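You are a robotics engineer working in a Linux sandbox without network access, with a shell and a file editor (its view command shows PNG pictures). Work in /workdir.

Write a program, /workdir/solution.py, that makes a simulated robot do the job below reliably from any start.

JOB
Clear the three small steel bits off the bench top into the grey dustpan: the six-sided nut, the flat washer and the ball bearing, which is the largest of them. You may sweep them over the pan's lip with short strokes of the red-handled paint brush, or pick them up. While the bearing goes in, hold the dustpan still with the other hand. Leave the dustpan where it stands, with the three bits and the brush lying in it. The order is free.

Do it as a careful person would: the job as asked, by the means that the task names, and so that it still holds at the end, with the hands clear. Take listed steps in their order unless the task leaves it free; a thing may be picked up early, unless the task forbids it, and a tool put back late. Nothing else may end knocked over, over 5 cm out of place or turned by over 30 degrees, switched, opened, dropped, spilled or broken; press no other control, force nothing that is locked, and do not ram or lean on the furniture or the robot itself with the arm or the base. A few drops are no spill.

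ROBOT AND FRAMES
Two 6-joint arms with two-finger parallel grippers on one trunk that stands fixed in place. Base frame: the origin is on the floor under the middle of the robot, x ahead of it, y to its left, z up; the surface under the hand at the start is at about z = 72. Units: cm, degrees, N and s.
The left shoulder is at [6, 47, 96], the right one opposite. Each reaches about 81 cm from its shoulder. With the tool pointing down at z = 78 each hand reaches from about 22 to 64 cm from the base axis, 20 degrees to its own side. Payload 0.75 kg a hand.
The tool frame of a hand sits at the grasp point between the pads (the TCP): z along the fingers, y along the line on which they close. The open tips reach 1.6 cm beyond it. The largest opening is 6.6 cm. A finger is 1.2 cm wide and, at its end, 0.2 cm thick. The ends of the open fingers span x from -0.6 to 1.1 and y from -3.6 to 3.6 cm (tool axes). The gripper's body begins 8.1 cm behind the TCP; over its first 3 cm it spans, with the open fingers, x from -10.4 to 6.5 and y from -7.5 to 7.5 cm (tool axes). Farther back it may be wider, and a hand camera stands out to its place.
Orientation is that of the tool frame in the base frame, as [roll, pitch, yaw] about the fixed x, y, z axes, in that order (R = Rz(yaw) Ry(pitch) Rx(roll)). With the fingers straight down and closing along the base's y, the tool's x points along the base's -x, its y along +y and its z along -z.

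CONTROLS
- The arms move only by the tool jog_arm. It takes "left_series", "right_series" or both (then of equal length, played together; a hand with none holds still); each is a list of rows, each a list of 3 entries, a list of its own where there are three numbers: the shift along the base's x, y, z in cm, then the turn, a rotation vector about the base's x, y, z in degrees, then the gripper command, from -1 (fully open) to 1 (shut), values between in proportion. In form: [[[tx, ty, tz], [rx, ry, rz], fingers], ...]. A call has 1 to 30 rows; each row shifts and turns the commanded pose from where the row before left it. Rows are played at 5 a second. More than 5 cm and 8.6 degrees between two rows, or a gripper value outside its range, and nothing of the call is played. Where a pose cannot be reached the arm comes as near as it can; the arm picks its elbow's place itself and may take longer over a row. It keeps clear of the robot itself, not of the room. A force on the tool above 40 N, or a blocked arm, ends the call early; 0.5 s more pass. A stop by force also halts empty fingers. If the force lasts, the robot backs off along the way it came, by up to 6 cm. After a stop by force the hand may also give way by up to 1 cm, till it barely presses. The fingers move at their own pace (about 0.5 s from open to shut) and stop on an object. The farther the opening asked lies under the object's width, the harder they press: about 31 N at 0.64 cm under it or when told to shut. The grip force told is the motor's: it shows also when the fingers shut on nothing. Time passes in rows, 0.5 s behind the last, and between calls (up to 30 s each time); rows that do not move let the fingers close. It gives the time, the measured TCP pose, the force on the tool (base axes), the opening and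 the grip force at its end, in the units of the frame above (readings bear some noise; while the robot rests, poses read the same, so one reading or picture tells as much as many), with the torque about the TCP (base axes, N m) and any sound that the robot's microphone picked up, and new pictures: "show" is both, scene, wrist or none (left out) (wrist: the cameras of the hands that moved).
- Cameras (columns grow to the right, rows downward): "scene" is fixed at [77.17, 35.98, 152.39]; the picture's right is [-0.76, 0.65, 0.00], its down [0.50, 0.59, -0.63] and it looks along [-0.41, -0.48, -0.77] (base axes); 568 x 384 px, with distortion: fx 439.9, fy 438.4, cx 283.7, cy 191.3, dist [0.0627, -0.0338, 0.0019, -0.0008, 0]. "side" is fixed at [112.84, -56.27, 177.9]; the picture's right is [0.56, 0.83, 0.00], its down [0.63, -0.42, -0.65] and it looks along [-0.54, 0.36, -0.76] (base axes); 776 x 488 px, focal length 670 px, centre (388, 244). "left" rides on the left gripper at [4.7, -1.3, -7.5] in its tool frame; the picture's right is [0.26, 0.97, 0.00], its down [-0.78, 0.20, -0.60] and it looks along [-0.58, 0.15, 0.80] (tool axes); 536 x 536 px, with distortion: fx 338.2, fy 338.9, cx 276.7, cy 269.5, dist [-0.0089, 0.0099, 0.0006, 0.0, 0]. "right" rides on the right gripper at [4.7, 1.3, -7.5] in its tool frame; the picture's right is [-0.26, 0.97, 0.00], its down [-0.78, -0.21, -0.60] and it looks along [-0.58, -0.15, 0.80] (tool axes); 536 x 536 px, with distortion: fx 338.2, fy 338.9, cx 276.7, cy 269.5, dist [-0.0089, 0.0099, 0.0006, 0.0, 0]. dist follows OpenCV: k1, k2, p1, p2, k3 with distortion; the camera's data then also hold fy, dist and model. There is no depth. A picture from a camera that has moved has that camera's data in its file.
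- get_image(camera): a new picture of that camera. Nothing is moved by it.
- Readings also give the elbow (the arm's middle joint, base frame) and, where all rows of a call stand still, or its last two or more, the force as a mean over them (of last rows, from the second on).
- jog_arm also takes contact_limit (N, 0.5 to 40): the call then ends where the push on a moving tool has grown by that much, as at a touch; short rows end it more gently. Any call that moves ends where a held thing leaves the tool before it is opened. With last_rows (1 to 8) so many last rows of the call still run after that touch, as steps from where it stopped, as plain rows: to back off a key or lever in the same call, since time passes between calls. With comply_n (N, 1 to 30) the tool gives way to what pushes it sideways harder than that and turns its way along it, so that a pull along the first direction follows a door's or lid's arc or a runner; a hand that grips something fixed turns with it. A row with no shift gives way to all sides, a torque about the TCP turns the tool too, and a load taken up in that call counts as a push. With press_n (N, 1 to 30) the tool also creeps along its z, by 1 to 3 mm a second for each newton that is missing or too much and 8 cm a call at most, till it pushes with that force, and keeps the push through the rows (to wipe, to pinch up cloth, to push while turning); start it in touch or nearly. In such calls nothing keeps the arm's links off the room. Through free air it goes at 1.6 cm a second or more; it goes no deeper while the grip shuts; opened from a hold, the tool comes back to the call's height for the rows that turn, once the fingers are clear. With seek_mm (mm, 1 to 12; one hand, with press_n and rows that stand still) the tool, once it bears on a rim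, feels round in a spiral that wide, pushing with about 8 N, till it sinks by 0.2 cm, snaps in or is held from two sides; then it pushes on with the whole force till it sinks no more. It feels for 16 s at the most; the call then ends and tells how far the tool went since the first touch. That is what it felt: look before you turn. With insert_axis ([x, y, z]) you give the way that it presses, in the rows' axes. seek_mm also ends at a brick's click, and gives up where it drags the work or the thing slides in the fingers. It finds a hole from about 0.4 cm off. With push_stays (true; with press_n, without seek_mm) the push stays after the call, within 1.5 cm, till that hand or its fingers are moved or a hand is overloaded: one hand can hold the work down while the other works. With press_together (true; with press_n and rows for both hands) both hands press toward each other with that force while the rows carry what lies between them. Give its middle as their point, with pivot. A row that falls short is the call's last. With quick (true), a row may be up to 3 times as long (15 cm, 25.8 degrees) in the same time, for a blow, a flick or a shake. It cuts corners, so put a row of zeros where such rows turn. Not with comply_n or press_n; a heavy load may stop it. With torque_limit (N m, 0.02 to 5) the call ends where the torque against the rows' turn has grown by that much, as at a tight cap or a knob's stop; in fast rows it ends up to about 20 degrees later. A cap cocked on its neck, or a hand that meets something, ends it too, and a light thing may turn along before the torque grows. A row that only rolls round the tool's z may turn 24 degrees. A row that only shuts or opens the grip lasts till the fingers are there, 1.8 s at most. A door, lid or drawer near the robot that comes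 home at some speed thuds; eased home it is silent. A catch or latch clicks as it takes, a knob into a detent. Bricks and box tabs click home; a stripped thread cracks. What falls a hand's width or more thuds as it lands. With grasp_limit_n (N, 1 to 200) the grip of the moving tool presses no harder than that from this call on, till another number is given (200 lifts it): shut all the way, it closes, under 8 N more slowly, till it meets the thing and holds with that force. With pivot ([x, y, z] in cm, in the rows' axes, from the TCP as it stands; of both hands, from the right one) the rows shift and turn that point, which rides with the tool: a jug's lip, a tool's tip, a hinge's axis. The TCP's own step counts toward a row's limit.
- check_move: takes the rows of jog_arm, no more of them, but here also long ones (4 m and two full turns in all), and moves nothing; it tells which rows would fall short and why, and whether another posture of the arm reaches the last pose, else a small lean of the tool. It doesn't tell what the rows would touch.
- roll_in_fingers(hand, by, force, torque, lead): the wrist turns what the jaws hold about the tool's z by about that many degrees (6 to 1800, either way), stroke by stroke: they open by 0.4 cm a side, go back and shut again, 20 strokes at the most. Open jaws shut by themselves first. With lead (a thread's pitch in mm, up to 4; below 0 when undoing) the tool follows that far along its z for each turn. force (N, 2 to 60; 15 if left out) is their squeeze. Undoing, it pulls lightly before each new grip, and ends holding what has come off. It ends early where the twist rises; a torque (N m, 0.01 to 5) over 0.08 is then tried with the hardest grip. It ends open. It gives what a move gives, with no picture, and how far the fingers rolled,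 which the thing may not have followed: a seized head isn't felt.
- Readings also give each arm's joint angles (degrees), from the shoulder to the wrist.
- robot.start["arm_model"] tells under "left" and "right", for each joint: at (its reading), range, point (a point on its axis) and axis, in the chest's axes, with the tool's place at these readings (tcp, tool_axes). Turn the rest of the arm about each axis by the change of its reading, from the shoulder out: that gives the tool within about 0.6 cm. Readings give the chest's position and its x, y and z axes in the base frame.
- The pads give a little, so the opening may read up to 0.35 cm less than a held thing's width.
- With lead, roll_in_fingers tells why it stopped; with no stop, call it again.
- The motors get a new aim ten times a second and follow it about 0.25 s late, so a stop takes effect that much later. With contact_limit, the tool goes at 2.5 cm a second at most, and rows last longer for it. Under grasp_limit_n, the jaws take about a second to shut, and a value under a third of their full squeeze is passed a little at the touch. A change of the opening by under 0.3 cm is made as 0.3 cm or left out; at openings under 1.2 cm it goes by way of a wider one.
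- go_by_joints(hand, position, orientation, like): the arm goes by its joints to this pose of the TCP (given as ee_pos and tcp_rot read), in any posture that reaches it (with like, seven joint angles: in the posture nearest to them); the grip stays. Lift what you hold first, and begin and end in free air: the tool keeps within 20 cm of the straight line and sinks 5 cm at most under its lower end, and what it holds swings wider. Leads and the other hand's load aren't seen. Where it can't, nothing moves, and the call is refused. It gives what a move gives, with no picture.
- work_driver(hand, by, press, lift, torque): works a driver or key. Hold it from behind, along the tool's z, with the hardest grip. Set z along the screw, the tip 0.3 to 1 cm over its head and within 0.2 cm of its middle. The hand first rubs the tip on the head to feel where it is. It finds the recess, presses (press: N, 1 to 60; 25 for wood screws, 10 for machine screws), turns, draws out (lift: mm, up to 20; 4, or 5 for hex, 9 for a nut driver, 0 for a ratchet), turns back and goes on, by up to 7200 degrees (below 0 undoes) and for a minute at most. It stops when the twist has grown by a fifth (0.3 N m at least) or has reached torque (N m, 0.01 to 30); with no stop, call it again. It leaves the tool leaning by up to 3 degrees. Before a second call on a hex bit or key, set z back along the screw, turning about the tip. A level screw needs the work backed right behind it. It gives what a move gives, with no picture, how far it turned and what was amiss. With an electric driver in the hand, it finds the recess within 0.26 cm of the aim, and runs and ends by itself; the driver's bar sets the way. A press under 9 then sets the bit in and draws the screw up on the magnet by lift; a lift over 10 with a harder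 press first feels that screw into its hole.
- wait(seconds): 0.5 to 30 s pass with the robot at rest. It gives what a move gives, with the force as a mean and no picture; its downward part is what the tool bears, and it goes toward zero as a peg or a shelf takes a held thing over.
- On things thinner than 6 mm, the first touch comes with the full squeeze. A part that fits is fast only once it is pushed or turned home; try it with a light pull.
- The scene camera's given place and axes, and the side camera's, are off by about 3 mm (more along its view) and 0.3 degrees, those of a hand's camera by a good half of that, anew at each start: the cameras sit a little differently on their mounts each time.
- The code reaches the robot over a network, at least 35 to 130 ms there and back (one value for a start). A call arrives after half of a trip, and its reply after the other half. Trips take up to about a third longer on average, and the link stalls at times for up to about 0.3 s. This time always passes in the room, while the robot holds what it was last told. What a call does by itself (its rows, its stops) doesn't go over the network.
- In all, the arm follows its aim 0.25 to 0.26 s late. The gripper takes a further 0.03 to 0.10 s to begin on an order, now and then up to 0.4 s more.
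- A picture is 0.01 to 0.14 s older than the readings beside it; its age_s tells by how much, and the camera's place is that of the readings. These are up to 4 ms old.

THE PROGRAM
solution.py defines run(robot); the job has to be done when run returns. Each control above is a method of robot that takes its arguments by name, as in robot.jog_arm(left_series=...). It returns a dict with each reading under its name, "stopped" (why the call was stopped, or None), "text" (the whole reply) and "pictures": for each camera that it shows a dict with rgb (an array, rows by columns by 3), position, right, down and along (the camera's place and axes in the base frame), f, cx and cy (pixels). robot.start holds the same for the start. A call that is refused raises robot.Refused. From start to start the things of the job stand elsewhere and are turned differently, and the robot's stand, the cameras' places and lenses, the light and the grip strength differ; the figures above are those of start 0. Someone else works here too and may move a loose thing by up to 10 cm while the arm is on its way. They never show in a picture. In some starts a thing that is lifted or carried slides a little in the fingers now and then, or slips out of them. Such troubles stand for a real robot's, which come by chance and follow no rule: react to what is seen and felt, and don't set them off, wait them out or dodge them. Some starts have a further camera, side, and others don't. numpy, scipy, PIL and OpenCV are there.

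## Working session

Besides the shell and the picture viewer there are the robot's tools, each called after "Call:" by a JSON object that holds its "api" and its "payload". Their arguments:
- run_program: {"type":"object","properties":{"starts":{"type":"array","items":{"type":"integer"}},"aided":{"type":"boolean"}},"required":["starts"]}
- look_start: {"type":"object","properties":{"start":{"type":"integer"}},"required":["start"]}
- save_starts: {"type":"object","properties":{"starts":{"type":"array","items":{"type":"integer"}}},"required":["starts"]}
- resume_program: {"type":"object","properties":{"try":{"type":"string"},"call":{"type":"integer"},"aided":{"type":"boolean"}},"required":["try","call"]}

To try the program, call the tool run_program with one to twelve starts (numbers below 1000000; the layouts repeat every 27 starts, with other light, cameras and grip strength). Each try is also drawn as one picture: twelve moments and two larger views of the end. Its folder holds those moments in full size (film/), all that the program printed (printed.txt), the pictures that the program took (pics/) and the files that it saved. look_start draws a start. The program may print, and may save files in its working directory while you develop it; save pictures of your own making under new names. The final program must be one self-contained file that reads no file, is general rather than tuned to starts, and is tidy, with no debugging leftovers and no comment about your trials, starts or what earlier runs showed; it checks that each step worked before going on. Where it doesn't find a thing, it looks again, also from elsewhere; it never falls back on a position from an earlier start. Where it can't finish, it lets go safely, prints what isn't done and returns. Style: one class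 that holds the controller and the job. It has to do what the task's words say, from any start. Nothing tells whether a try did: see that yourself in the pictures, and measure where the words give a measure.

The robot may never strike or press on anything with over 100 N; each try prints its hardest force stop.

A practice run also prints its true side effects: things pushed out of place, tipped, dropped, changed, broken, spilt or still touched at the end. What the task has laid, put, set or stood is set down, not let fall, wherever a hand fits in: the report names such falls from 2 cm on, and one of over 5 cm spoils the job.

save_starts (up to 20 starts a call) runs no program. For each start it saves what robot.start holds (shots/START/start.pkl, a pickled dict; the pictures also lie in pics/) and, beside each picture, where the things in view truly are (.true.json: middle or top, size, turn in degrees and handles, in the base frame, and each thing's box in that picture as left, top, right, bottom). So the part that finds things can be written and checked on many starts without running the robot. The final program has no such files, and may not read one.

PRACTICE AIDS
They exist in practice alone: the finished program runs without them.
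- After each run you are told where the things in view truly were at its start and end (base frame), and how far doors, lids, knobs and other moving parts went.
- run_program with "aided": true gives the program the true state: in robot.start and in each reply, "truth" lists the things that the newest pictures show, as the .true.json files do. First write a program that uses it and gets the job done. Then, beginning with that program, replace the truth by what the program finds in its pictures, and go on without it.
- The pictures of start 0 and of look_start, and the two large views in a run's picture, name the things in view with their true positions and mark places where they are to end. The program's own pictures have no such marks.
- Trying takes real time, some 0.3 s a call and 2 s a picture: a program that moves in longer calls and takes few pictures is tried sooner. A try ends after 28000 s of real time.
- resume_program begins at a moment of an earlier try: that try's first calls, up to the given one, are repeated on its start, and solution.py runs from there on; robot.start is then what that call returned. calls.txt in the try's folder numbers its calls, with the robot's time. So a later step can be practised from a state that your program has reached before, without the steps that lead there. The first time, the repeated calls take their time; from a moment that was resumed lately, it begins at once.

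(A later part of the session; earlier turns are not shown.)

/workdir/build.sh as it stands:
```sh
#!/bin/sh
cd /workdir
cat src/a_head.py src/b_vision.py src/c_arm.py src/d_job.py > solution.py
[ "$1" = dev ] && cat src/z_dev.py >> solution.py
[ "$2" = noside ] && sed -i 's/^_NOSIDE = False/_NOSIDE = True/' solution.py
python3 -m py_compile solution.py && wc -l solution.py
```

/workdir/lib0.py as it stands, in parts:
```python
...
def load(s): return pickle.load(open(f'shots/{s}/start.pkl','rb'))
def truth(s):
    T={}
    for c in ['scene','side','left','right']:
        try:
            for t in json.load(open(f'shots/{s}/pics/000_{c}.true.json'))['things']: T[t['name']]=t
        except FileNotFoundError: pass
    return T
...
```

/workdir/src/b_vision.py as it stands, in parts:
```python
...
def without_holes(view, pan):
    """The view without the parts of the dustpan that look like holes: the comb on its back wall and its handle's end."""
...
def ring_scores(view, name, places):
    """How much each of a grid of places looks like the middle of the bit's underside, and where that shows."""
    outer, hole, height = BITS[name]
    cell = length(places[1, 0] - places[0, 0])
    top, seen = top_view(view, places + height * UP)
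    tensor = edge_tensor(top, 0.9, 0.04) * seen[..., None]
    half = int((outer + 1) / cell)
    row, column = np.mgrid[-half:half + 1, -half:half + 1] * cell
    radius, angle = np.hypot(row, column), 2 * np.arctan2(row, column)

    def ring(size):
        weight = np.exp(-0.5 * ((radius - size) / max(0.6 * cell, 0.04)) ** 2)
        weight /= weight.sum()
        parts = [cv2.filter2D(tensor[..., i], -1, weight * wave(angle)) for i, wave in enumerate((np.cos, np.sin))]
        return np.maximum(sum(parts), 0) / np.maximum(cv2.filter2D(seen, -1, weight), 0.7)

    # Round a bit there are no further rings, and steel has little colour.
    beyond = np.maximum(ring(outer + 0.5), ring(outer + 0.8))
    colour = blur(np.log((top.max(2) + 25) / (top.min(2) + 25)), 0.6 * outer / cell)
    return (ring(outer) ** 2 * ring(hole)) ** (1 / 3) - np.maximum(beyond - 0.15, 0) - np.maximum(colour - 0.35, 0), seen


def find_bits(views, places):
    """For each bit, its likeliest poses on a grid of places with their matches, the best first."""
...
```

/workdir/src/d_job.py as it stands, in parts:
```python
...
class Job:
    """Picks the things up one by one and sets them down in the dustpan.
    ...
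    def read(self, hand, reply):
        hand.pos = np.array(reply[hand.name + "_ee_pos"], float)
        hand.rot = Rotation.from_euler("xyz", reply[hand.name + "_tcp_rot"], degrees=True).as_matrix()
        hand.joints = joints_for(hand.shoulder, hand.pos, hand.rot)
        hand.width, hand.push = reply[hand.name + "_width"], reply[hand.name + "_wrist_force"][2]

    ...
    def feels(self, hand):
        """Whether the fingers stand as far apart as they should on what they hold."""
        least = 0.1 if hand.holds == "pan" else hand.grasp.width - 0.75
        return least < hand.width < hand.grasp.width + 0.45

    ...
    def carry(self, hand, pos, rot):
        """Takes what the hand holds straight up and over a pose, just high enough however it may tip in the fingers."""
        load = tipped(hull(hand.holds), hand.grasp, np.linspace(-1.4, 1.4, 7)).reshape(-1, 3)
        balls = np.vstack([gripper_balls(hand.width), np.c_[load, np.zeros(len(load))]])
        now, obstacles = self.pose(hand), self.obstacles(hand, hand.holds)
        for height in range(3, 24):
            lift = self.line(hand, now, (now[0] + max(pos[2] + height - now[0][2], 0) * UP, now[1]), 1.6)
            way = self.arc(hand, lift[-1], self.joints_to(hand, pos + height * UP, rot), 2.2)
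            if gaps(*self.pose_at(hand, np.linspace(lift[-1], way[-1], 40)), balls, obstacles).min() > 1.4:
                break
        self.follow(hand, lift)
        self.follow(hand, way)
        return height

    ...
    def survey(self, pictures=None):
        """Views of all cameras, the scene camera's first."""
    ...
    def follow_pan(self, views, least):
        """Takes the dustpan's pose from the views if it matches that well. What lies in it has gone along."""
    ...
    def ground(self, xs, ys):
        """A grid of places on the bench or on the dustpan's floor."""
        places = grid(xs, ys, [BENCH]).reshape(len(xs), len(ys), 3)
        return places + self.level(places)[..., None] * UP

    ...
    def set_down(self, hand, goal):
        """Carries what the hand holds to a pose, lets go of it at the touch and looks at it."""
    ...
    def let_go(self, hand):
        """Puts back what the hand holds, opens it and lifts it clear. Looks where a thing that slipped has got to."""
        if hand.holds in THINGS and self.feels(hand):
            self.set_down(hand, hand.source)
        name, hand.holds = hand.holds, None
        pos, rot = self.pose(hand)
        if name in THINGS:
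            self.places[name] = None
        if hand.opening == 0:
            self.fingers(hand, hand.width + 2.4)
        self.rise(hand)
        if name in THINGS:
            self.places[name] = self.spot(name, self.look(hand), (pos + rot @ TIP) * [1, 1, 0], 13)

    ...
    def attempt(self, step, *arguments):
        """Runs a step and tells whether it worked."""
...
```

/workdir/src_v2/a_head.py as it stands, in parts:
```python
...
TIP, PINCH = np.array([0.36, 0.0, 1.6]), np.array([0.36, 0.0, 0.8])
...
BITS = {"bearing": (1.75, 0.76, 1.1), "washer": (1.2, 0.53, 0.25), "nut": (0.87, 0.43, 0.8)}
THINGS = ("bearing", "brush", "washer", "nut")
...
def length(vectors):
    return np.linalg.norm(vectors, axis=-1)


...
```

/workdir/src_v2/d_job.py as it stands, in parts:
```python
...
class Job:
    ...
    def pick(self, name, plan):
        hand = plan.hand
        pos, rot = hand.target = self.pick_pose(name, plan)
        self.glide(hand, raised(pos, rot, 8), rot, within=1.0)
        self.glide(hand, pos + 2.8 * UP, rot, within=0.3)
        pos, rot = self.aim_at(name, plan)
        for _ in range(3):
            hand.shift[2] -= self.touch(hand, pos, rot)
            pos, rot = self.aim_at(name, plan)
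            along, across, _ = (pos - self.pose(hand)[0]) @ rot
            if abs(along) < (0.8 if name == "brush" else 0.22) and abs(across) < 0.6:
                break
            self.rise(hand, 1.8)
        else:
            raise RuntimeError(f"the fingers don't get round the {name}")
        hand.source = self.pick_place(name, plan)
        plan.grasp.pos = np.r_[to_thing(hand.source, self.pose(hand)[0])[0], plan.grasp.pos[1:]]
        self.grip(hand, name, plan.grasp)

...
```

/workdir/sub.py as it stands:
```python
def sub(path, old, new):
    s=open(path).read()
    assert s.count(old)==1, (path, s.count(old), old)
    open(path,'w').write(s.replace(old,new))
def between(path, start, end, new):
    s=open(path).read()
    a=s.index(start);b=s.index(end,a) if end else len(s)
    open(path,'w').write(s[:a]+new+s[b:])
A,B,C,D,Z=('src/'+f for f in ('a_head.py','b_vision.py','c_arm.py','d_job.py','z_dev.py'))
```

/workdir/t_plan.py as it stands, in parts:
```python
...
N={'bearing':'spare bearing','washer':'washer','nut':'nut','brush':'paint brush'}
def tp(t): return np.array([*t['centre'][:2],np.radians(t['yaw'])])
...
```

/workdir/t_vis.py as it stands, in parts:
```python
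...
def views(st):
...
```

```bash
cd /workdir && cat > /tmp/e4.py <<'EOF'
from sub import *
sub(B,'''    return (ring(outer) ** 2 * ring(hole)) ** (1 / 3) - np.maximum(beyond - 0.15, 0) - np.maximum(colour - 0.35, 0), seen
''','''    doubt = np.maximum(beyond - 0.15, 0) + np.maximum(colour - 0.4, 0)
    return (ring(outer) ** 2 * ring(hole)) ** (1 / 3) - doubt, seen
''')
sub(D,'''        for height in range(3, 24):
''','''        for height in np.arange(length(load - PINCH).max() + 1.5, 24):
''')
sub(D,'''        if hand.holds in THINGS and self.feels(hand):
            self.set_down(hand, hand.source)
''','''        for _ in range(3):
            if hand.holds in THINGS and self.feels(hand):
                self.attempt(self.set_down, hand, hand.source)
''')
EOF
PYTHONPATH=. python3 /tmp/e4.py; ./build.sh dev; cat > t_first.py <<'EOF'
from t_plan import *
for s in eval(sys.argv[1]):
    st=load(s);T=truth(s)
    if len(sys.argv)>2: st['pictures'].pop('side',None)
    J=Job(SimpleNamespace(start=st));views=J.survey(st['pictures']);J.follow_pan(views,0.3)
    places=J.ground(np.arange(16,78,0.1),np.arange(-50,62,0.1))
    F=find_bits([without_holes(v,J.pan) for v in views],places);o=''
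    for n in BITS:
        t=tp(T[N[n]]);tr=[m for p,m in F[n] if length(p[:2]-t[:2])<2];fa=[(m,p) for p,m in F[n] if length(p[:2]-t[:2])>=2]
        o+=f" {n[:2]} {max(tr,default=0):.2f}/{fa[0][0] if fa else 0:.2f}"+(f'{fa[0][1][:2]}' if fa and fa[0][0]>0.4 else '')
    print(s,len(views),o,flush=True)
EOF
(python3 t_first.py "range(0,20)" noside > o1.txt 2>&1 & python3 t_first.py "range(20,40)" noside > o2.txt 2>&1; wait); cat o1.txt o2.txt | paste - - 
```

```text
1426 solution.py
0 3  be 0.65/0.00 wa 0.80/0.00 nu 0.73/0.33	1 3  be 0.76/0.00 wa 0.67/0.31 nu 0.67/0.39
2 3  be 0.67/0.00 wa 0.71/0.30 nu 0.69/0.26	3 3  be 0.74/0.00 wa 0.70/0.30 nu 0.76/0.32
4 3  be 0.71/0.00 wa 0.66/0.00 nu 0.66/0.26	5 3  be 0.72/0.26 wa 0.69/0.27 nu 0.66/0.31
6 3  be 0.76/0.00 wa 0.83/0.28 nu 0.81/0.28	7 3  be 0.69/0.00 wa 0.75/0.00 nu 0.65/0.29
8 3  be 0.74/0.00 wa 0.75/0.30 nu 0.80/0.30	9 3  be 0.75/0.00 wa 0.84/0.00 nu 0.72/0.28
10 3  be 0.32/0.00 wa 0.71/0.29 nu 0.79/0.30	11 3  be 0.30/0.00 wa 0.78/0.29 nu 0.58/0.27
12 3  be 0.42/0.00 wa 0.79/0.00 nu 0.41/0.26	13 3  be 0.76/0.00 wa 0.76/0.30 nu 0.74/0.26
14 3  be 0.46/0.00 wa 0.83/0.26 nu 0.66/0.32	15 3  be 0.71/0.00 wa 0.83/0.25 nu 0.78/0.00
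16 3  be 0.69/0.28 wa 0.82/0.00 nu 0.69/0.29	17 3  be 0.75/0.00 wa 0.45/0.00 nu 0.45/0.00
18 3  be 0.32/0.29 wa 0.75/0.00 nu 0.74/0.28	19 3  be 0.78/0.28 wa 0.80/0.00 nu 0.44/0.31
20 3  be 0.47/0.00 wa 0.80/0.00 nu 0.39/0.27	21 3  be 0.70/0.00 wa 0.76/0.00 nu 0.67/0.30
22 3  be 0.71/0.00 wa 0.77/0.28 nu 0.62/0.33	23 3  be 0.57/0.00 wa 0.81/0.26 nu 0.00/0.00
24 3  be 0.65/0.27 wa 0.80/0.00 nu 0.63/0.32	25 3  be 0.65/0.00 wa 0.77/0.25 nu 0.68/0.37
26 3  be 0.75/0.00 wa 0.80/0.00 nu 0.60/0.31	27 3  be 0.61/0.00 wa 0.75/0.27 nu 0.64/0.41[64.8 23.4]
28 3  be 0.69/0.00 wa 0.70/0.26 nu 0.63/0.26	29 3  be 0.69/0.00 wa 0.72/0.33 nu 0.74/0.32
30 3  be 0.31/0.00 wa 0.67/0.29 nu 0.33/0.00	31 3  be 0.76/0.00 wa 0.68/0.00 nu 0.66/0.33
32 3  be 0.26/0.00 wa 0.74/0.25 nu 0.73/0.00	33 3  be 0.70/0.00 wa 0.85/0.00 nu 0.38/0.31
34 3  be 0.72/0.00 wa 0.78/0.27 nu 0.61/0.33	35 3  be 0.64/0.00 wa 0.86/0.29 nu 0.81/0.00
36 3  be 0.71/0.00 wa 0.82/0.29 nu 0.68/0.28	37 3  be 0.45/0.00 wa 0.79/0.25 nu 0.78/0.00
38 3  be 0.76/0.00 wa 0.76/0.00 nu 0.71/0.32	39 3  be 0.72/0.00 wa 0.71/0.29 nu 0.41/0.31
```

```bash
cd /workdir && ls shots/*/pics/*side.png | wc -l; ls shots | wc -l; cat > chk.py <<'EOF'
"""Where the things ended in the dustpan's axes, from the last truth of aided dev runs."""
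import sys,glob,pickle,re,numpy as np
N={'be':'spare bearing','wa':'washer','nu':'nut','br':'paint brush'}
for r in sorted(glob.glob('runs/'+sys.argv[1]+'*'),key=lambda r:int(r.split('start')[1])):
    V=pickle.load(open(r+'/views.pkl','rb'));L=open(r+'/log.txt').read();T=V[-1]['truth'];p=T['dustpan'];a=np.radians(p['yaw'])
    P=[v['truth']['dustpan'] for v in V if 'dustpan' in v['truth']]
    d=max(np.hypot(*np.subtract(q['centre'][:2],P[0]['centre'][:2])) for q in P)
    R=np.array([[np.cos(a),-np.sin(a)],[np.sin(a),np.cos(a)]]);o=''
    for k,n in N.items():
        l=np.subtract(T[n]['centre'][:2],p['centre'][:2])@R
        o+=f" {k}({l[0]:.0f},{l[1]:.0f})"+(f"T{T[n]['tilt']}" if 6<T[n]['tilt']<174 else '')
    hold=[f"{float(h[0]):.0f}/{h[1]}" for h in re.findall(r'grip pan \[\s*(\S+).*?\] tilt \d+ w ([\d.]+)',L)]
    dr=[int(x) for x in re.findall(r'droop (\S+)',L)]
    print(r[5:],f'L{int(r.split("start")[1])%27} pan{d:.1f} hold{hold}',o,'droop',max(map(abs,dr),default=0),'tours',L.count('> tour'),'touches',L.count('> touch'),'maxh',max(abs(float(x)) for x in re.findall(r'touch height (\S+)',L)))
EOF
./build.sh dev noside; python3 chk.py 015
```

```text
40
40
1426 solution.py
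015_start142 L7 pan0.2 hold['-15/2.16']  be(3,8) wa(0,4) nu(2,3) br(5,-1) droop 4 tours 1 touches 8 maxh 0.27
015_start144 L9 pan0.2 hold['1/0.25']  be(8,-8) wa(9,-2) nu(10,3) br(6,1) droop 4 tours 1 touches 8 maxh 0.25
015_start149 L14 pan0.2 hold['1/0.26']  be(8,-8) wa(9,-2) nu(1,4) br(6,1) droop 8 tours 1 touches 8 maxh 0.17
015_start151 L16 pan1.0 hold['14/0.25']  be(9,-8) wa(5,7) nu(10,-3) br(7,-0) droop 4 tours 2 touches 11 maxh 0.86
015_start152 L17 pan0.1 hold['-15/2.16']  be(3,7) wa(1,2) nu(-0,6) br(6,-2) droop 16 tours 1 touches 8 maxh 0.85
015_start155 L20 pan0.2 hold['-14/2.15']  be(8,5) wa(10,-0) nu(7,9) br(5,0) droop 0 tours 1 touches 8 maxh 0.2
015_start157 L22 pan0.7 hold['-15/2.15']  be(3,-7) wa(2,-2) nu(-0,-7) br(7,-1) droop 0 tours 1 touches 11 maxh 0.38
015_start160 L25 pan0.3 hold['-15/2.16']  be(3,9) wa(1,5) nu(3,5) br(5,-1) droop 0 tours 1 touches 8 maxh 0.14
```

Call:
{"api": "run_program", "payload": {"starts": [189,190,191,192,193,194,195,197,200,201,212,215], "aided": true}}

```text
start 189: the program ran to its end; ended at 297 s after 224 calls; force stops 0; side effects: none; picture: runs/016_start189/film.png
truly, at the start (base frame, cm): nut middle [53.6, 11.4, 72.4], turned 135.0 degrees; dustpan middle [51.1, -13.4, 75.2], turned -172.0 degrees; washer middle [61.5, 9.1, 72.1], turned -93.0 degrees; spare bearing middle [46.3, 13.4, 72.5], turned -131.0 degrees; paint brush middle [54.0, -34.3, 72.8], turned -171.0 degrees
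truly, at the end (base frame, cm): nut middle [39.5, -6.3, 72.8], turned 94.0 degrees; dustpan middle [51.0, -13.4, 75.2], turned -172.0 degrees; washer middle [50.5, -20.0, 72.5], turned 87.0 degrees; spare bearing middle [41.5, -9.3, 73.0], turned -94.0 degrees; paint brush middle [46.2, -14.6, 73.2], turned -112.0 degrees; burnt copper hank middle [57.5, -53.3, 72.9], turned -55.0 degrees; burnt copper hank middle [58.6, -59.0, 72.9], turned -160.0 degrees; copper scrap tray middle [60.5, -57.6, 73.7], turned -88.0 degrees; burnt copper hank middle [62.9, -55.4, 72.9], turned -102.0 degrees; tool drawer middle [46.0, 54.9, 58.6], slid to 0.0 (shut 0.0, open 32.0)
truly, parts that move: tape drawer slides from 0 (shut) to 320 (open) mm: 0 at the start, 0 to 0 on the way, 0 at the end; tool drawer slides from 0 (shut) to 320 (open) mm: 0 at the start, 0 to 0 on the way, 0 at the end; kitchen scale tare button slides from 0 (shut) to 2 (open) mm: -0 at the start, -0 to -0 on the way, -0 at the end; pliers handle turns from 0 (shut) to 32 (open) degrees: -0 at the start, -0 to -0 on the way, -0 at the end
The bits and the brush lie in the dustpan.
calls 224 pictures 45 t 296.3

start 190: the program ran to its end; ended at 240 s after 181 calls; force stops 0; side effects: none; picture: runs/016_start190/film.png
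truly, at the start (base frame, cm): nut middle [35.6, 40.7, 72.4], turned 89.0 degrees; dustpan middle [36.9, 4.4, 75.2], turned 27.0 degrees; washer middle [47.7, 40.6, 72.1], turned 56.0 degrees; spare bearing middle [37.7, 32.4, 72.5], turned 31.0 degrees; paint brush middle [49.2, -23.2, 72.8], turned 174.0 degrees; burnt copper hank middle [52.5, -33.6, 72.9], turned -55.0 degrees
truly, at the end (base frame, cm): nut middle [36.5, 17.1, 72.8], turned 46.0 degrees; dustpan middle [36.9, 5.0, 75.2], turned 29.0 degrees; washer middle [37.4, 6.1, 72.5], turned 76.0 degrees; spare bearing middle [34.5, 11.2, 72.9], turned 75.0 degrees; paint brush middle [41.9, 6.1, 73.2], turned 82.0 degrees; burnt copper hank middle [52.5, -33.6, 72.9], turned -55.0 degrees; burnt copper hank middle [53.6, -39.3, 72.9], turned -160.0 degrees; copper scrap tray middle [55.5, -37.9, 73.7], turned -88.0 degrees; burnt copper hank middle [57.6, -42.9, 72.9], turned -32.0 degrees; burnt copper hank middle [57.9, -35.7, 72.9], turned -102.0 degrees
truly, parts that move: kitchen scale tare button slides from 0 (shut) to 2 (open) mm: -0 at the start, -0 to -0 on the way, -0 at the end; pliers handle turns from 0 (shut) to 32 (open) degrees: -0 at the start, -0 to -0 on the way, -0 at the end
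Setback: the nut isn't under the hand any more.
The bits and the brush lie in the dustpan.
calls 181 pictures 41 t 239.0

start 191: the program ran to its end; ended at 298 s after 228 calls; force stops 0; side effects: none; picture: runs/016_start191/film.png
truly, at the start (base frame, cm): nut middle [48.8, 27.3, 72.4], turned -100.0 degrees; dustpan middle [48.3, -7.6, 75.2], turned 24.0 degrees; washer middle [52.7, 24.5, 72.1], turned -77.0 degrees; spare bearing middle [47.4, 18.1, 72.5], turned -116.0 degrees; paint brush middle [50.3, -31.7, 72.8], turned -175.0 degrees
truly, at the end (base frame, cm): nut middle [49.2, -2.4, 72.8], turned 105.0 degrees; dustpan middle [48.6, -7.5, 75.2], turned 24.0 degrees; washer middle [49.7, -6.3, 72.5], turned 129.0 degrees; spare bearing middle [48.2, 1.2, 72.9], turned -143.0 degrees; paint brush middle [53.5, -6.2, 73.2], turned 84.0 degrees; burnt copper hank middle [57.5, -44.0, 72.9], turned -55.0 degrees; burnt copper hank middle [58.6, -49.7, 72.9], turned -160.0 degrees; copper scrap tray middle [60.5, -48.3, 73.7], turned -88.0 degrees; burnt copper hank middle [62.9, -46.1, 72.9], turned -102.0 degrees; burnt copper hank middle [62.6, -53.3, 72.9], turned -32.0 degrees
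truly, parts that move: parts drawer slides from 0 (shut) to 320 (open) mm: 0 at the start, 0 to 0 on the way, 0 at the end; tape drawer slides from 0 (shut) to 320 (open) mm: 0 at the start, 0 to 0 on the way, 0 at the end; tool drawer slides from 0 (shut) to 320 (open) mm: 0 at the start, 0 to 0 on the way, 0 at the end; pliers handle turns from 0 (shut) to 32 (open) degrees: -0 at the start, -0 to -0 on the way, -0 at the end; kitchen scale tare button slides from 0 (shut) to 2 (open) mm: -0 at the start, -0 to -0 on the way, -0 at the end
The bits and the brush lie in the dustpan.
calls 228 pictures 44 t 297.4

start 192: the program ran to its end; ended at 319 s after 202 calls; force stops 0; side effects: none; picture: runs/016_start192/film.png
truly, at the start (base frame, cm): nut middle [33.7, 26.5, 72.4], turned 118.0 degrees; dustpan middle [40.4, 3.5, 75.2], turned 17.0 degrees; washer middle [61.6, 30.8, 72.1], turned -18.0 degrees; spare bearing middle [30.8, 35.8, 72.5], turned -168.0 degrees; paint brush middle [63.9, -21.0, 72.8], turned -16.0 degrees; taped screwdriver middle [70.6, 58.2, 72.9], turned 21.0 degrees
truly, at the end (base frame, cm): nut middle [41.4, 2.0, 72.7], turned -17.0 degrees; dustpan middle [40.4, 3.5, 75.2], turned 16.0 degrees; washer middle [41.6, 12.6, 72.5], turned 128.0 degrees; spare bearing middle [39.9, 8.0, 72.9], turned -130.0 degrees; paint brush middle [46.8, 4.4, 73.2], turned 77.0 degrees; burnt copper hank middle [52.5, -34.1, 72.9], turned -55.0 degrees; burnt copper hank middle [53.6, -39.8, 72.9], turned -160.0 degrees; copper scrap tray middle [55.5, -38.4, 73.7], turned -88.0 degrees; burnt copper hank middle [57.9, -36.2, 72.9], turned -102.0 degrees; burnt copper hank middle [57.6, -43.4, 72.9], turned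 -32.0 degrees
truly, parts that move: parts drawer slides from 0 (shut) to 320 (open) mm: 0 at the start, 0 to 0 on the way, 0 at the end; kitchen scale tare button slides from 0 (shut) to 2 (open) mm: -0 at the start, -0 to -0 on the way, -0 at the end; pliers handle turns from 0 (shut) to 32 (open) degrees: -0 at the start, -0 to -0 on the way, -0 at the end
The bits and the brush lie in the dustpan.
calls 202 pictures 50 t 318.0

start 193: the program ran to its end; ended at 259 s after 188 calls; force stops 0; side effects: none; picture: runs/016_start193/film.png
truly, at the start (base frame, cm): nut middle [29.0, 11.6, 72.4], turned 36.0 degrees; dustpan middle [40.3, -7.5, 75.2], turned 6.0 degrees; washer middle [51.5, 21.6, 72.1], turned 88.0 degrees; spare bearing middle [32.9, 24.5, 72.5], turned 68.0 degrees; paint brush middle [56.3, -36.5, 72.8], turned 165.0 degrees; tape drawer middle [46.0, 10.6, 58.6], slid to 0.0 (shut 0.0, open 32.0)
truly, at the end (base frame, cm): nut middle [48.8, -12.2, 72.8], turned 46.0 degrees; dustpan middle [40.5, -7.6, 75.2], turned 6.0 degrees; washer middle [39.5, -1.4, 72.5], turned -117.0 degrees; spare bearing middle [42.8, 1.3, 72.9], turned -146.0 degrees; paint brush middle [45.6, -7.8, 73.2], turned 66.0 degrees; burnt copper hank middle [53.9, -49.7, 72.9], turned -55.0 degrees; burnt copper hank middle [55.0, -55.4, 72.9], turned -160.0 degrees; copper scrap tray middle [56.9, -54.0, 73.7], turned -88.0 degrees; burnt copper hank middle [59.3, -51.8, 72.9], turned -102.0 degrees; parts drawer middle [46.0, -33.7, 58.6], slid to 0.0 (shut 0.0, open 32.0); burnt copper hank middle [59.0, -59.0, 72.9], turned -32.0 degrees; tool drawer middle [46.0, 54.9, 58.6], slid to 0.0 (shut 0.0, open 32.0)
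truly, parts that move: tape drawer slides from 0 (shut) to 320 (open) mm: 0 at the start, 0 to 0 on the way, 0 at the end; parts drawer slides from 0 (shut) to 320 (open) mm: 0 at the start, 0 to 0 on the way, 0 at the end; tool drawer slides from 0 (shut) to 320 (open) mm: 0 at the start, 0 to 0 on the way, 0 at the end; kitchen scale tare button slides from 0 (shut) to 2 (open) mm: -0 at the start, -0 to -0 on the way, -0 at the end; pliers handle turns from 0 (shut) to 32 (open) degrees: -0 at the start, -0 to -0 on the way, -0 at the end
The bits and the brush lie in the dustpan.
calls 188 pictures 38 t 258.0

start 194: the program ran to its end; ended at 263 s after 209 calls; force stops 1, the hardest at 40 N; side effects: none; picture: runs/016_start194/film.png
truly, at the start (base frame, cm): nut middle [46.6, 19.2, 72.4], turned 156.0 degrees; dustpan middle [36.1, -3.3, 75.2], turned 79.0 degrees; washer middle [52.6, 19.7, 72.1], turned 125.0 degrees; spare bearing middle [26.4, 28.0, 72.5], turned 91.0 degrees; paint brush middle [61.1, -14.3, 72.8], turned -100.0 degrees
truly, at the end (base frame, cm): nut middle [42.4, -3.0, 72.7], turned -139.0 degrees; dustpan middle [36.2, -3.2, 75.2], turned 80.0 degrees; washer middle [35.0, 6.6, 72.5], turned 116.0 degrees; spare bearing middle [30.5, 6.1, 73.0], turned 110.0 degrees; paint brush middle [38.9, 2.7, 73.2], turned -152.0 degrees; burnt copper hank middle [48.8, -39.7, 72.9], turned -55.0 degrees; burnt copper hank middle [49.9, -45.4, 72.9], turned -160.0 degrees; copper scrap tray middle [51.8, -44.0, 73.7], turned -88.0 degrees; burnt copper hank middle [54.2, -41.8, 72.9], turned -102.0 degrees; burnt copper hank middle [53.9, -49.0, 72.9], turned -32.0 degrees; kitchen scale tare button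 middle [66.7, -50.0, 73.9], slid to -0.0 (shut 0.0, open 0.2)
truly, parts that move: parts drawer slides from 0 (shut) to 320 (open) mm: 0 at the start, 0 to 0 on the way, 0 at the end; kitchen scale tare button slides from 0 (shut) to 2 (open) mm: -0 at the start, -0 to -0 on the way, -0 at the end; tape drawer slides from 0 (shut) to 320 (open) mm: 0 at the start, 0 to 0 on the way, 0 at the end; pliers handle turns from 0 (shut) to 32 (open) degrees: -0 at the start, -0 to -0 on the way, -0 at the end
Setback: the right hand's move ended early (stopped in row 3 (right hand): the force on the tool passed its limit at 40 N (the readings are from after the stop); the commanded pose is now the measured one).
The bits and the brush lie in the dustpan.
calls 209 pictures 44 t 262.6

start 195: the program ran to its end; ended at 255 s after 173 calls; force stops 0; side effects: none; picture: runs/016_start195/film.png
truly, at the start (base frame, cm): nut middle [28.7, 21.9, 72.4], turned 68.0 degrees; dustpan middle [51.6, 1.8, 75.2], turned 12.0 degrees; washer middle [47.6, 26.0, 72.1], turned -8.0 degrees; spare bearing middle [39.4, 32.8, 72.5], turned -136.0 degrees; paint brush middle [60.7, -23.0, 72.8], turned 170.0 degrees; burnt copper hank middle [52.5, -38.4, 72.9], turned -55.0 degrees
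truly, at the end (base frame, cm): nut middle [51.2, 8.0, 72.7], turned -52.0 degrees; dustpan middle [51.6, 1.6, 75.2], turned 12.0 degrees; washer middle [54.1, 5.1, 72.5], turned 68.0 degrees; spare bearing middle [55.2, 10.3, 72.9], turned 4.0 degrees; paint brush middle [58.7, 2.6, 73.3], turned -113.0 degrees; burnt copper hank middle [52.5, -38.4, 72.9], turned -55.0 degrees; burnt copper hank middle [53.6, -44.1, 72.9], turned -160.0 degrees; copper scrap tray middle [55.5, -42.7, 73.7], turned -88.0 degrees; burnt copper hank middle [57.9, -40.5, 72.9], turned -102.0 degrees; burnt copper hank middle [57.6, -47.7, 72.9], turned -32.0 degrees; taped screwdriver middle [70.6, 53.2, 72.9], turned 21.0 degrees
truly, parts that move: kitchen scale tare button slides from 0 (shut) to 2 (open) mm: -0 at the start, -0 to -0 on the way, -0 at the end; pliers handle turns from 0 (shut) to 32 (open) degrees: -0 at the start, -0 to -0 on the way, -0 at the end
The bits and the brush lie in the dustpan.
calls 173 pictures 38 t 254.4

start 197: the program ran to its end; ended at 487 s after 350 calls; force stops 0; side effects: none; picture: runs/016_start197/film.png
truly, at the start (base frame, cm): nut middle [44.8, 27.8, 72.4], turned 1.0 degrees; dustpan middle [51.1, 11.5, 75.2], turned -5.0 degrees; washer middle [52.8, 39.6, 72.1], turned 34.0 degrees; spare bearing middle [42.5, 34.6, 72.5], turned -19.0 degrees; paint brush middle [43.7, -11.6, 72.8], turned 176.0 degrees; tape drawer middle [46.0, 15.6, 58.6], slid to 0.0 (shut 0.0, open 32.0)
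truly, at the end (base frame, cm): nut middle [54.3, 18.8, 72.8], turned -28.0 degrees; dustpan middle [51.5, 11.5, 75.2], turned -5.0 degrees; washer middle [53.1, 7.4, 72.5], turned -80.0 degrees; spare bearing middle [52.8, 15.0, 72.9], turned -3.0 degrees; paint brush middle [33.4, -9.5, 72.8], turned -78.0 degrees; burnt copper hank middle [58.6, -36.5, 72.9], turned -160.0 degrees; burnt copper hank middle [57.5, -30.8, 72.9], turned -55.0 degrees; copper scrap tray middle [60.5, -35.1, 73.7], turned -88.0 degrees; burnt copper hank middle [62.6, -40.1, 72.9], turned -32.0 degrees; burnt copper hank middle [62.9, -32.9, 72.9], turned -102.0 degrees
truly, parts that move: tape drawer slides from 0 (shut) to 320 (open) mm: 0 at the start, 0 to 0 on the way, 0 at the end; parts drawer slides from 0 (shut) to 320 (open) mm: 0 at the start, 0 to 0 on the way, 0 at the end; tool drawer slides from 0 (shut) to 320 (open) mm: 0 at the start, 0 to 0 on the way, 0 at the end; pliers handle turns from 0 (shut) to 32 (open) degrees: -0 at the start, -0 to -0 on the way, -0 at the end
Setback: the dustpan has been moved.
Setback: no hand can take the brush to the dustpan.
Setback: no hand can take the brush to the dustpan.
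Setback: no hand can take the brush to the dustpan.
Setback: no hand can take the brush to the dustpan.
Setback: the fingers missed the washer.
Setback: the fingers missed the washer.
Setback: the dustpan has been moved.
Setback: the dustpan has been moved.
Setback: no hand can take the brush to the dustpan.
Setback: no hand can take the brush to the dustpan.
Setback: no hand can take the brush to the dustpan.
Setback: no hand can take the brush to the dustpan.
Setback: no hand can take the brush to the dustpan.
Not in the dustpan: brush.
calls 350 pictures 72 t 486.5

start 200: the program ran to its end; ended at 275 s after 194 calls; force stops 0; side effects: none; picture: runs/016_start200/film.png
truly, at the start (base frame, cm): nut middle [59.3, 24.4, 72.4], turned -85.0 degrees; dustpan middle [53.0, 6.4, 75.2], turned 169.0 degrees; washer middle [56.8, 26.0, 72.1], turned -15.0 degrees; spare bearing middle [29.3, 24.3, 72.5], turned 90.0 degrees; paint brush middle [65.0, -18.9, 72.8], turned -177.0 degrees
truly, at the end (base frame, cm): nut middle [51.1, 16.7, 72.8], turned -34.0 degrees; dustpan middle [53.3, 7.5, 75.2], turned 169.0 degrees; washer middle [44.2, 11.0, 72.6], turned -36.0 degrees; spare bearing middle [46.7, 14.8, 73.0], turned 160.0 degrees; paint brush middle [48.7, 7.9, 73.2], turned -138.0 degrees; burnt copper hank middle [57.5, -35.6, 72.9], turned -55.0 degrees; burnt copper hank middle [58.6, -41.3, 72.9], turned -160.0 degrees; copper scrap tray middle [60.5, -39.9, 73.7], turned -88.0 degrees; burnt copper hank middle [62.9, -37.7, 72.9], turned -102.0 degrees; burnt copper hank middle [62.6, -44.9, 72.9], turned -32.0 degrees; parts drawer middle [46.0, -23.7, 58.6], slid to 0.0 (shut 0.0, open 32.0); tape drawer middle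 [46.0, 20.6, 58.6], slid to 0.0 (shut 0.0, open 32.0)
truly, parts that move: parts drawer slides from 0 (shut) to 320 (open) mm: 0 at the start, 0 to 0 on the way, 0 at the end; tape drawer slides from 0 (shut) to 320 (open) mm: 0 at the start, 0 to 0 on the way, 0 at the end; kitchen scale tare button slides from 0 (shut) to 2 (open) mm: -0 at the start, -0 to -0 on the way, -0 at the end; pliers handle turns from 0 (shut) to 32 (open) degrees: -0 at the start, -0 to -0 on the way, -0 at the end
Setback: the nut isn't under the hand any more.
The bits and the brush lie in the dustpan.
calls 194 pictures 41 t 274.3

start 201: the program ran to its end; ended at 355 s after 231 calls; force stops 0; side effects: none; picture: runs/016_start201/film.png
truly, at the start (base frame, cm): nut middle [32.0, 18.9, 72.4], turned 164.0 degrees; dustpan middle [55.6, 0.8, 75.2], turned 147.0 degrees; washer middle [61.3, 25.2, 72.1], turned 88.0 degrees; spare bearing middle [31.2, 36.1, 72.5], turned -62.0 degrees; paint brush middle [52.0, -22.5, 72.8], turned 0.0 degrees
truly, at the end (base frame, cm): nut middle [45.9, 4.4, 72.8], turned -38.0 degrees; dustpan middle [55.4, 0.7, 75.2], turned 147.0 degrees; washer middle [48.2, 8.6, 72.6], turned 112.0 degrees; spare bearing middle [51.8, 11.8, 73.0], turned 146.0 degrees; paint brush middle [51.2, 3.4, 73.2], turned 28.0 degrees; burnt copper hank middle [52.5, -41.2, 72.9], turned -55.0 degrees; burnt copper hank middle [53.6, -46.9, 72.9], turned -160.0 degrees; copper scrap tray middle [55.5, -45.5, 73.7], turned -88.0 degrees; burnt copper hank middle [57.9, -43.3, 72.9], turned -102.0 degrees; burnt copper hank middle [57.6, -50.5, 72.9], turned -32.0 degrees; taped screwdriver middle [70.6, 53.2, 72.9], turned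 21.0 degrees
truly, parts that move: parts drawer slides from 0 (shut) to 320 (open) mm: 0 at the start, 0 to 0 on the way, 0 at the end; pliers handle turns from 0 (shut) to 32 (open) degrees: -0 at the start, -0 to -0 on the way, -0 at the end; kitchen scale tare button slides from 0 (shut) to 2 (open) mm: -0 at the start, -0 to -0 on the way, -0 at the end
Setback: the washer isn't under the hand any more.
Setback: the nut isn't where it was seen.
The bits and the brush lie in the dustpan.
calls 231 pictures 57 t 353.6

start 212: the program ran to its end; ended at 263 s after 185 calls; force stops 0; side effects: none; picture: runs/016_start212/film.png
truly, at the start (base frame, cm): nut middle [32.1, 24.9, 72.4], turned 131.0 degrees; dustpan middle [42.1, 3.9, 75.2], turned 92.0 degrees; washer middle [44.7, 25.0, 72.1], turned -139.0 degrees; spare bearing middle [36.2, 44.9, 72.5], turned 99.0 degrees; paint brush middle [60.2, -19.3, 72.8], turned 89.0 degrees; taped screwdriver middle [70.6, 48.2, 72.9], turned 21.0 degrees; pliers handle middle [75.6, 42.9, 73.0], turned to -0.0 degrees (shut 0.0, open 32.0); pliers middle [77.5, 41.4, 73.0], turned 38.0 degrees
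truly, at the end (base frame, cm): nut middle [47.2, 6.4, 72.8], turned -68.0 degrees; dustpan middle [42.1, 3.9, 75.2], turned 92.0 degrees; washer middle [42.5, 3.5, 72.5], turned -15.0 degrees; spare bearing middle [34.9, 11.7, 73.0], turned 77.0 degrees; paint brush middle [40.7, 9.7, 73.2], turned 32.0 degrees; burnt copper hank middle [52.5, -36.2, 72.9], turned -55.0 degrees; burnt copper hank middle [53.6, -41.9, 72.9], turned -160.0 degrees; copper scrap tray middle [55.5, -40.5, 73.7], turned -88.0 degrees; burnt copper hank middle [57.9, -38.3, 72.9], turned -102.0 degrees; burnt copper hank middle [57.6, -45.5, 72.9], turned -32.0 degrees; taped screwdriver middle [70.6, 48.2, 72.9], turned 21.0 degrees
truly, parts that move: pliers handle turns from 0 (shut) to 32 (open) degrees: -0 at the start, -0 to -0 on the way, -0 at the end; kitchen scale tare button slides from 0 (shut) to 2 (open) mm: -0 at the start, -0 to -0 on the way, -0 at the end
Not in the dustpan: brush.
calls 185 pictures 42 t 262.6

start 215: the program ran to its end; ended at 267 s after 204 calls; force stops 0; side effects: none; picture: runs/016_start215/film.png
truly, at the start (base frame, cm): nut middle [30.9, 31.8, 72.4], turned -170.0 degrees; dustpan middle [44.7, 9.6, 75.2], turned -21.0 degrees; washer middle [44.6, 37.9, 72.1], turned -97.0 degrees; spare bearing middle [35.5, 42.0, 72.5], turned 138.0 degrees; paint brush middle [59.7, -17.5, 72.8], turned -163.0 degrees; burnt copper hank middle [52.5, -31.1, 72.9], turned -55.0 degrees
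truly, at the end (base frame, cm): nut middle [54.3, 14.7, 72.8], turned 83.0 degrees; dustpan middle [44.9, 9.9, 75.2], turned -21.0 degrees; washer middle [45.5, 11.3, 72.5], turned -96.0 degrees; spare bearing middle [49.3, 13.9, 72.9], turned 162.0 degrees; paint brush middle [51.4, 6.8, 73.3], turned -148.0 degrees; burnt copper hank middle [53.6, -36.8, 72.9], turned -160.0 degrees; burnt copper hank middle [52.5, -31.1, 72.9], turned -55.0 degrees; copper scrap tray middle [55.5, -35.4, 73.7], turned -88.0 degrees; burnt copper hank middle [57.6, -40.4, 72.9], turned -32.0 degrees; burnt copper hank middle [57.9, -33.2, 72.9], turned -102.0 degrees; taped screwdriver middle [70.6, 53.2, 72.9], turned 21.0 degrees; kitchen scale tare button middle [70.4, -41.4, 73.9], slid to -0.0 (shut 0.0, open 0.2)
truly, parts that move: kitchen scale tare button slides from 0 (shut) to 2 (open) mm: -0 at the start, -0 to -0 on the way, -0 at the end; pliers handle turns from 0 (shut) to 32 (open) degrees: -0 at the start, -0 to -0 on the way, -0 at the end
Setback: the nut isn't under the hand any more.
Setback: the nut isn't where it was seen.
The bits and the brush lie in the dustpan.
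calls 204 pictures 45 t 266.2
```

```bash
cd /workdir; grep -n "moved" runs/016_start197/log.txt | head -3; grep -v "follow \|jog " runs/016_start197/log.txt | sed 's/ \+/ /g; s/twist.*//' | grep -B22 -A16 -m1 "has been moved" | cut -c1-150; echo ======; grep -v "follow \|jog " runs/016_start212/log.txt | sed 's/ \+/ /g; s/twist.*//' | grep "brush\|locate\|search" | tail -24 | cut -c1-150
```

```text
247:    ! set_down the dustpan has been moved
248:  ! put_away the dustpan has been moved
429:    ! set_down the dustpan has been moved
 look #19 l z76.4 - shift [-0.61 0.16 -0.21] 
 fit_brush [ 32.1 -7.75 -79.03] -> [ 32.6 -7.8 -78.57] 0.86 level 0.0
 spot brush near [ 32.1 -7.75 -79.03] -> [ 32.6 -7.8 -78.57] truth ([32.5, -8.5, 72.8], -79.0, 0)
 aim_at miss [-0.89 -0.36 2.55]
 > touch [call 100 t=148.1]
 touch height 0.29
 look #20 l z74.0 - shift [-0.61 0.16 -0.5 ] 
 fit_brush [ 32.6 -7.8 -78.57] -> [ 32.8 -7.95 -78.57] 0.88 level 0.0
 spot brush near [ 32.6 -7.8 -78.57] -> [ 32.8 -7.95 -78.57] truth ([32.5, -8.5, 72.8], -79.0, 0)
 aim_at miss [-0.08 -0.11 -0.04]
 fingers l 0.0 -> 2.2 at [31.61 -4.19 73.47] F[-9.6, 12.0, 8.0] 27.0
 grip brush [-3.99 0. 1.5 ] tilt 25 w 2.2
 choose_goal [ 59.09 10.77 -87.44] in pan [8. 0.]
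 > set_down [call 111 t=156.7]
 carry height 20.08191349514477
 look #21 l z95.4 - shift [-0.61 0.16 -0.5 ] 
 fit_pan [51.12 11.46 -4.94] -> [51.14 11.46 -5.17] 0.37
 fit_pan [51.2 11.8 -5. ] -> [51.2 11.44 -5.4 ] 0.37
 fit_pan [ 64.4 7. 170. ] -> [ 64.12 6.82 169.66] 0.18
 fit_pan [ 86.6 41.2 120. ] -> [ 86.88 41.22 119.83] 0.52
 fit_pan [ 86.6 35.2 130. ] -> [ 86.22 34.7 126.91] 0.46
 locate_pan [ 86.88 41.22 119.83] 0.52 was [51.12 11.46 -4.94] truth ([51.5, 11.5, 75.2], -5.0, 0)
 ! set_down the dustpan has been moved
 ! put_away the dustpan has been moved
 > set_down [call 115 t=164.1]
 carry height 16.08191349514477
 look #22 l z89.3 - shift [-0.61 0.16 -0.5 ] 
 level_brush droop 4 truth ([33.0, -8.1, 88.1], -78.0, 2)
 > touch [call 120 t=174.1]
 touch height -0.03
 fingers l 3.5 -> 3.48 at [32.51 -4.24 73.48] F[-1.9, 3.8, 7.6] 0.1
 look #23 l z84.8 reg shift [-0.86 -0.04 -0.43] 
 fit_pan [ 86.88 41.22 119.83] -> [ 86.88 41.22 119.83] 0.52
 locate_pan [ 86.88 41.22 119.83] 0.52 was [ 86.88 41.22 119.83] truth ([51.5, 11.5, 75.2], -5.0, 0)
 fit_brush [ 32.4 -8.4 -80. ] -> [ 32.7 -8.25 -78.11] 0.91 level 0.0
 fit_brush [ 31.6 0.4 -150. ] -> [ 31.3 -0.15 -150.86] 0.59 level 0.0
 fit_brush [ 30.46 0.72 110. ] -> [ 30.36 0.67 107.94] 0.58 level 0.0
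 fit_brush [ 32.4 -7.6 140. ] -> [ 32.35 -7.6 136.16] 0.61 level 0.0
 fit_brush [ 32.8 -7.95 -78.57] -> [ 32.7 -8.25 -78.11] 0.91 level 0.0
======
 fit_brush [ 72.86 35.07 -130. ] -> [ 72.36 35.07 -132.41] 0.67 level 0.0
search pan [42.86 3.74 92.98] ([42.1, 3.9, 75.2], 92.0, 0) be [35.34 11.7 0.74] br [39.38 8.65 31.49] wa [42.78 3.36 1.09] nu [47.52 6.31 1.49]
plan brush left cost 10.9 direct True tilt 0 w5.0 yaw 31 goal [5. 2.]
plan brush left cost 10.9 direct True tilt 0 w5.0 yaw 31 goal [5. 2.]
> put_away brush [call 179 t=248.0]
 > sight brush [call 179 t=248.0]
 plan brush left cost 10.9 direct True tilt 0 w5.0 yaw 31 goal [5. 2.]
 fit_brush [41.2 10. 30. ] -> [40.85 9.6 32.98] 0.98 level 0.0
 fit_brush [ 33.47 4.06 -140. ] -> [ 32.32 5.86 -159.42] 0.53 level 0.0
 fit_brush [ 31.72 7.81 -170. ] -> [ 32.37 6.81 -165.36] 0.58 level 0.0
 fit_brush [ 37.66 1.68 -110. ] -> [ 35.51 2.58 -123.12] 0.60 level 0.0
 fit_brush [39.38 8.65 31.49] -> [40.88 9.55 32.01] 0.98 level 0.3
 fit_brush [40.85 9.6 32.98] -> [40.9 9.55 31.6 ] 0.98 level 0.3
 fit_brush [ 35.51 2.58 -123.12] -> [ 34.36 2.93 -131.2 ] 0.58 level 0.3
 fit_brush [ 32.37 6.81 -165.36] -> [ 32.22 7.01 -166.68] 0.59 level 0.3
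 fit_brush [ 32.32 5.86 -159.42] -> [ 32.12 7.26 -168.53] 0.60 level 0.3
 spot brush near [39.38 8.65 31.49] -> [40.88 9.55 32.01] truth ([40.7, 9.7, 73.2], 32.0, 1)
> search [call 185 t=262.6]
 locate_pan [42.86 3.66 92.69] 0.59 was [42.86 3.74 92.98] truth ([42.1, 3.9, 75.2], 92.0, 0)
 fit_brush [39.33 8.4 30. ] -> [39.38 8.7 31.55] 0.84 level 0.0
 fit_brush [ 30.8 3.6 -150. ] -> [ 31.05 3.8 -150. ] 0.71 level 0.0
 fit_brush [78.8 42.8 50. ] -> [78.65 42.4 48.11] 0.57 level 0.0
 fit_brush [ 68.67 39.6 -150. ] -> [ 69.02 40. -152.01] 0.53 level 0.0
search pan [42.86 3.66 92.69] ([42.1, 3.9, 75.2], 92.0, 0) be [35.38 11.66 0.46] br [39.38 8.7 31.55] wa [42.78 3.28 0.8 ] nu [47.53 6.21 1.2 ]
```

```bash
cd /workdir && grep -B10 -A8 "TEXT" runs/016_start194/log.txt | grep -v fit_ | sed 's/ \+/ /g; s/sag \[[^]]*\]//' | cut -c1-170
```

```text
 touch height 0.34
 look #14 r z73.0 - shift [ 0.27 -0.49 0.46] twist [ 4.81 -0.6 -2.21]
 spot brush near [ 60.86 -14.28 -100.17] -> [ 60.86 -14.43 -102.41] truth ([61.1, -14.3, 72.8], -100.0, 0)
 aim_at miss [-0.13 -0.21 -0.06]
 fingers r 0.0 -> 5.02 at [ 60.21 -18.09 73.5 ] F[-11.3, -6.8, 8.6] 29.7
 grip brush [3.84 0. 1.5 ] tilt 25 w 5.02
 choose_goal [ 39.77 3.44 -152.33] in pan [ 7. -2.]
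 > set_down [call 73 t=111.9]
 follow r n14 at [ 60.05 -18.15 93. ] miss [ 0.1 0.05 -1.56] 1.7  F[8.5, 3.6, -7.1] w5.02
 TEXT stopped in row 3 (right hand): the force on the tool passed its limit at 40 N (the readings are from after the stop); the commanded pose is now the measured one | t
 ! set_down the right hand's move ended early (stopped in row 3 (right hand): the force on the tool passed its limit at 40 N (the readings are from after the stop); the c
 ! put_away the right hand's move ended early (stopped in row 3 (right hand): the force on the tool passed its limit at 40 N (the readings are from after the stop); the c
 > set_down [call 75 t=116.7]
 follow r n1 at [ 59.87 -17.98 94.73] miss [ 0.04 -0.05 0.02] 0.3  F[-30.5, -12.8, -7.4] w5.02
 follow r n3 at [ 60.22 -18.28 89.74] miss [ 0.18 -0.11 0.44] 0.3  F[6.6, 2.2, 6.3] w5.02
 carry height 15.795975372886856
 look #15 r z89.3 - shift [ 0.27 -0.49 0.46] twist [ 4.81 -0.6 -2.21]
 level_brush droop -4 truth ([61.0, -14.3, 89.2], -102.0, 1)
```

```bash
cd /workdir && python3 - <<'EOF'
import pickle,glob,numpy as np,re
rows=[]
for r in glob.glob('runs/01[2-6]*/jogs.pkl'):
    for j in pickle.load(open(r,'rb')): rows.append((np.degrees(j['q'][2]),np.linalg.norm(j['F'])))
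rows=np.array(rows)
for a,b in ((0,28),(28,32),(32,36),(36,40),(40,45),(45,55),(55,70),(70,180)):
    f=rows[(rows[:,0]>=a)&(rows[:,0]<b),1]
    if len(f): print(a,b,len(f),np.percentile(f,[50,90,99,100]).round(0))
# false pan matches in the first search
for r in sorted(glob.glob('runs/01[2-6]*/log.txt')):
    L=open(r).read();blk=L[L.find('> search'):];blk=blk[:blk.find('locate_pan')]
    f=sorted([(float(m[2]),round(float(m[0])),round(float(m[1]))) for m in re.findall(r'fit_pan .*?-> \[\s*(\S+)\s+(\S+)\s.*?\] ([\d.]+)',blk)])[::-1]
    o=[x for x in f if np.hypot(x[1]-f[0][1],x[2]-f[0][2])>4]
    print(r[14:-8],f[0][0],o[:1],end='; ')
EOF
```

```text
0 28 71 [23. 35. 37. 37.]
28 32 38 [20. 33. 38. 40.]
32 36 142 [19. 30. 33. 35.]
36 40 230 [20. 29. 31. 34.]
40 45 245 [18. 27. 31. 33.]
45 55 881 [16. 25. 29. 30.]
55 70 1090 [13. 22. 25. 27.]
70 180 1599 [12. 17. 22. 34.]
118 0.63 [(0.28, 63, 9)]; 124 0.59 [(0.27, 49, 13)]; 126 0.5 [(0.24, 76, -50)]; 40 0.6 [(0.23, 79, -38)]; 62 0.58 [(0.32, 67, -49)]; 70 0.66 [(0.33, 50, 13)]; 142 0.56 [(0.25, 80, -53)]; 144 0.56 [(0.17, 73, -42)]; 149 0.55 [(0.24, 75, -41)]; 151 0.59 [(0.19, 87, 39)]; 152 0.59 [(0.21, 72, -39)]; 155 0.61 [(0.26, 36, 23)]; 157 0.52 [(0.3, 77, -54)]; 160 0.61 [(0.25, 80, -50)]; 189 0.57 [(0.3, 21, -18)]; 190 0.53 [(0.24, 80, -38)]; 191 0.61 [(0.38, 84, -53)]; 192 0.57 [(0.3, 34, 14)]; 193 0.61 [(0.26, 82, -56)]; 194 0.6 [(0.24, 72, -48)]; 195 0.63 [(0.22, 80, -44)]; 197 0.54 [(0.27, 65, -47)]; 200 0.53 [(0.22, 86, -34)]; 201 0.64 [(0.19, 49, -47)]; 212 0.6 [(0.26, 80, -41)]; 215 0.59 [(0.25, 79, -37)]; 
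```

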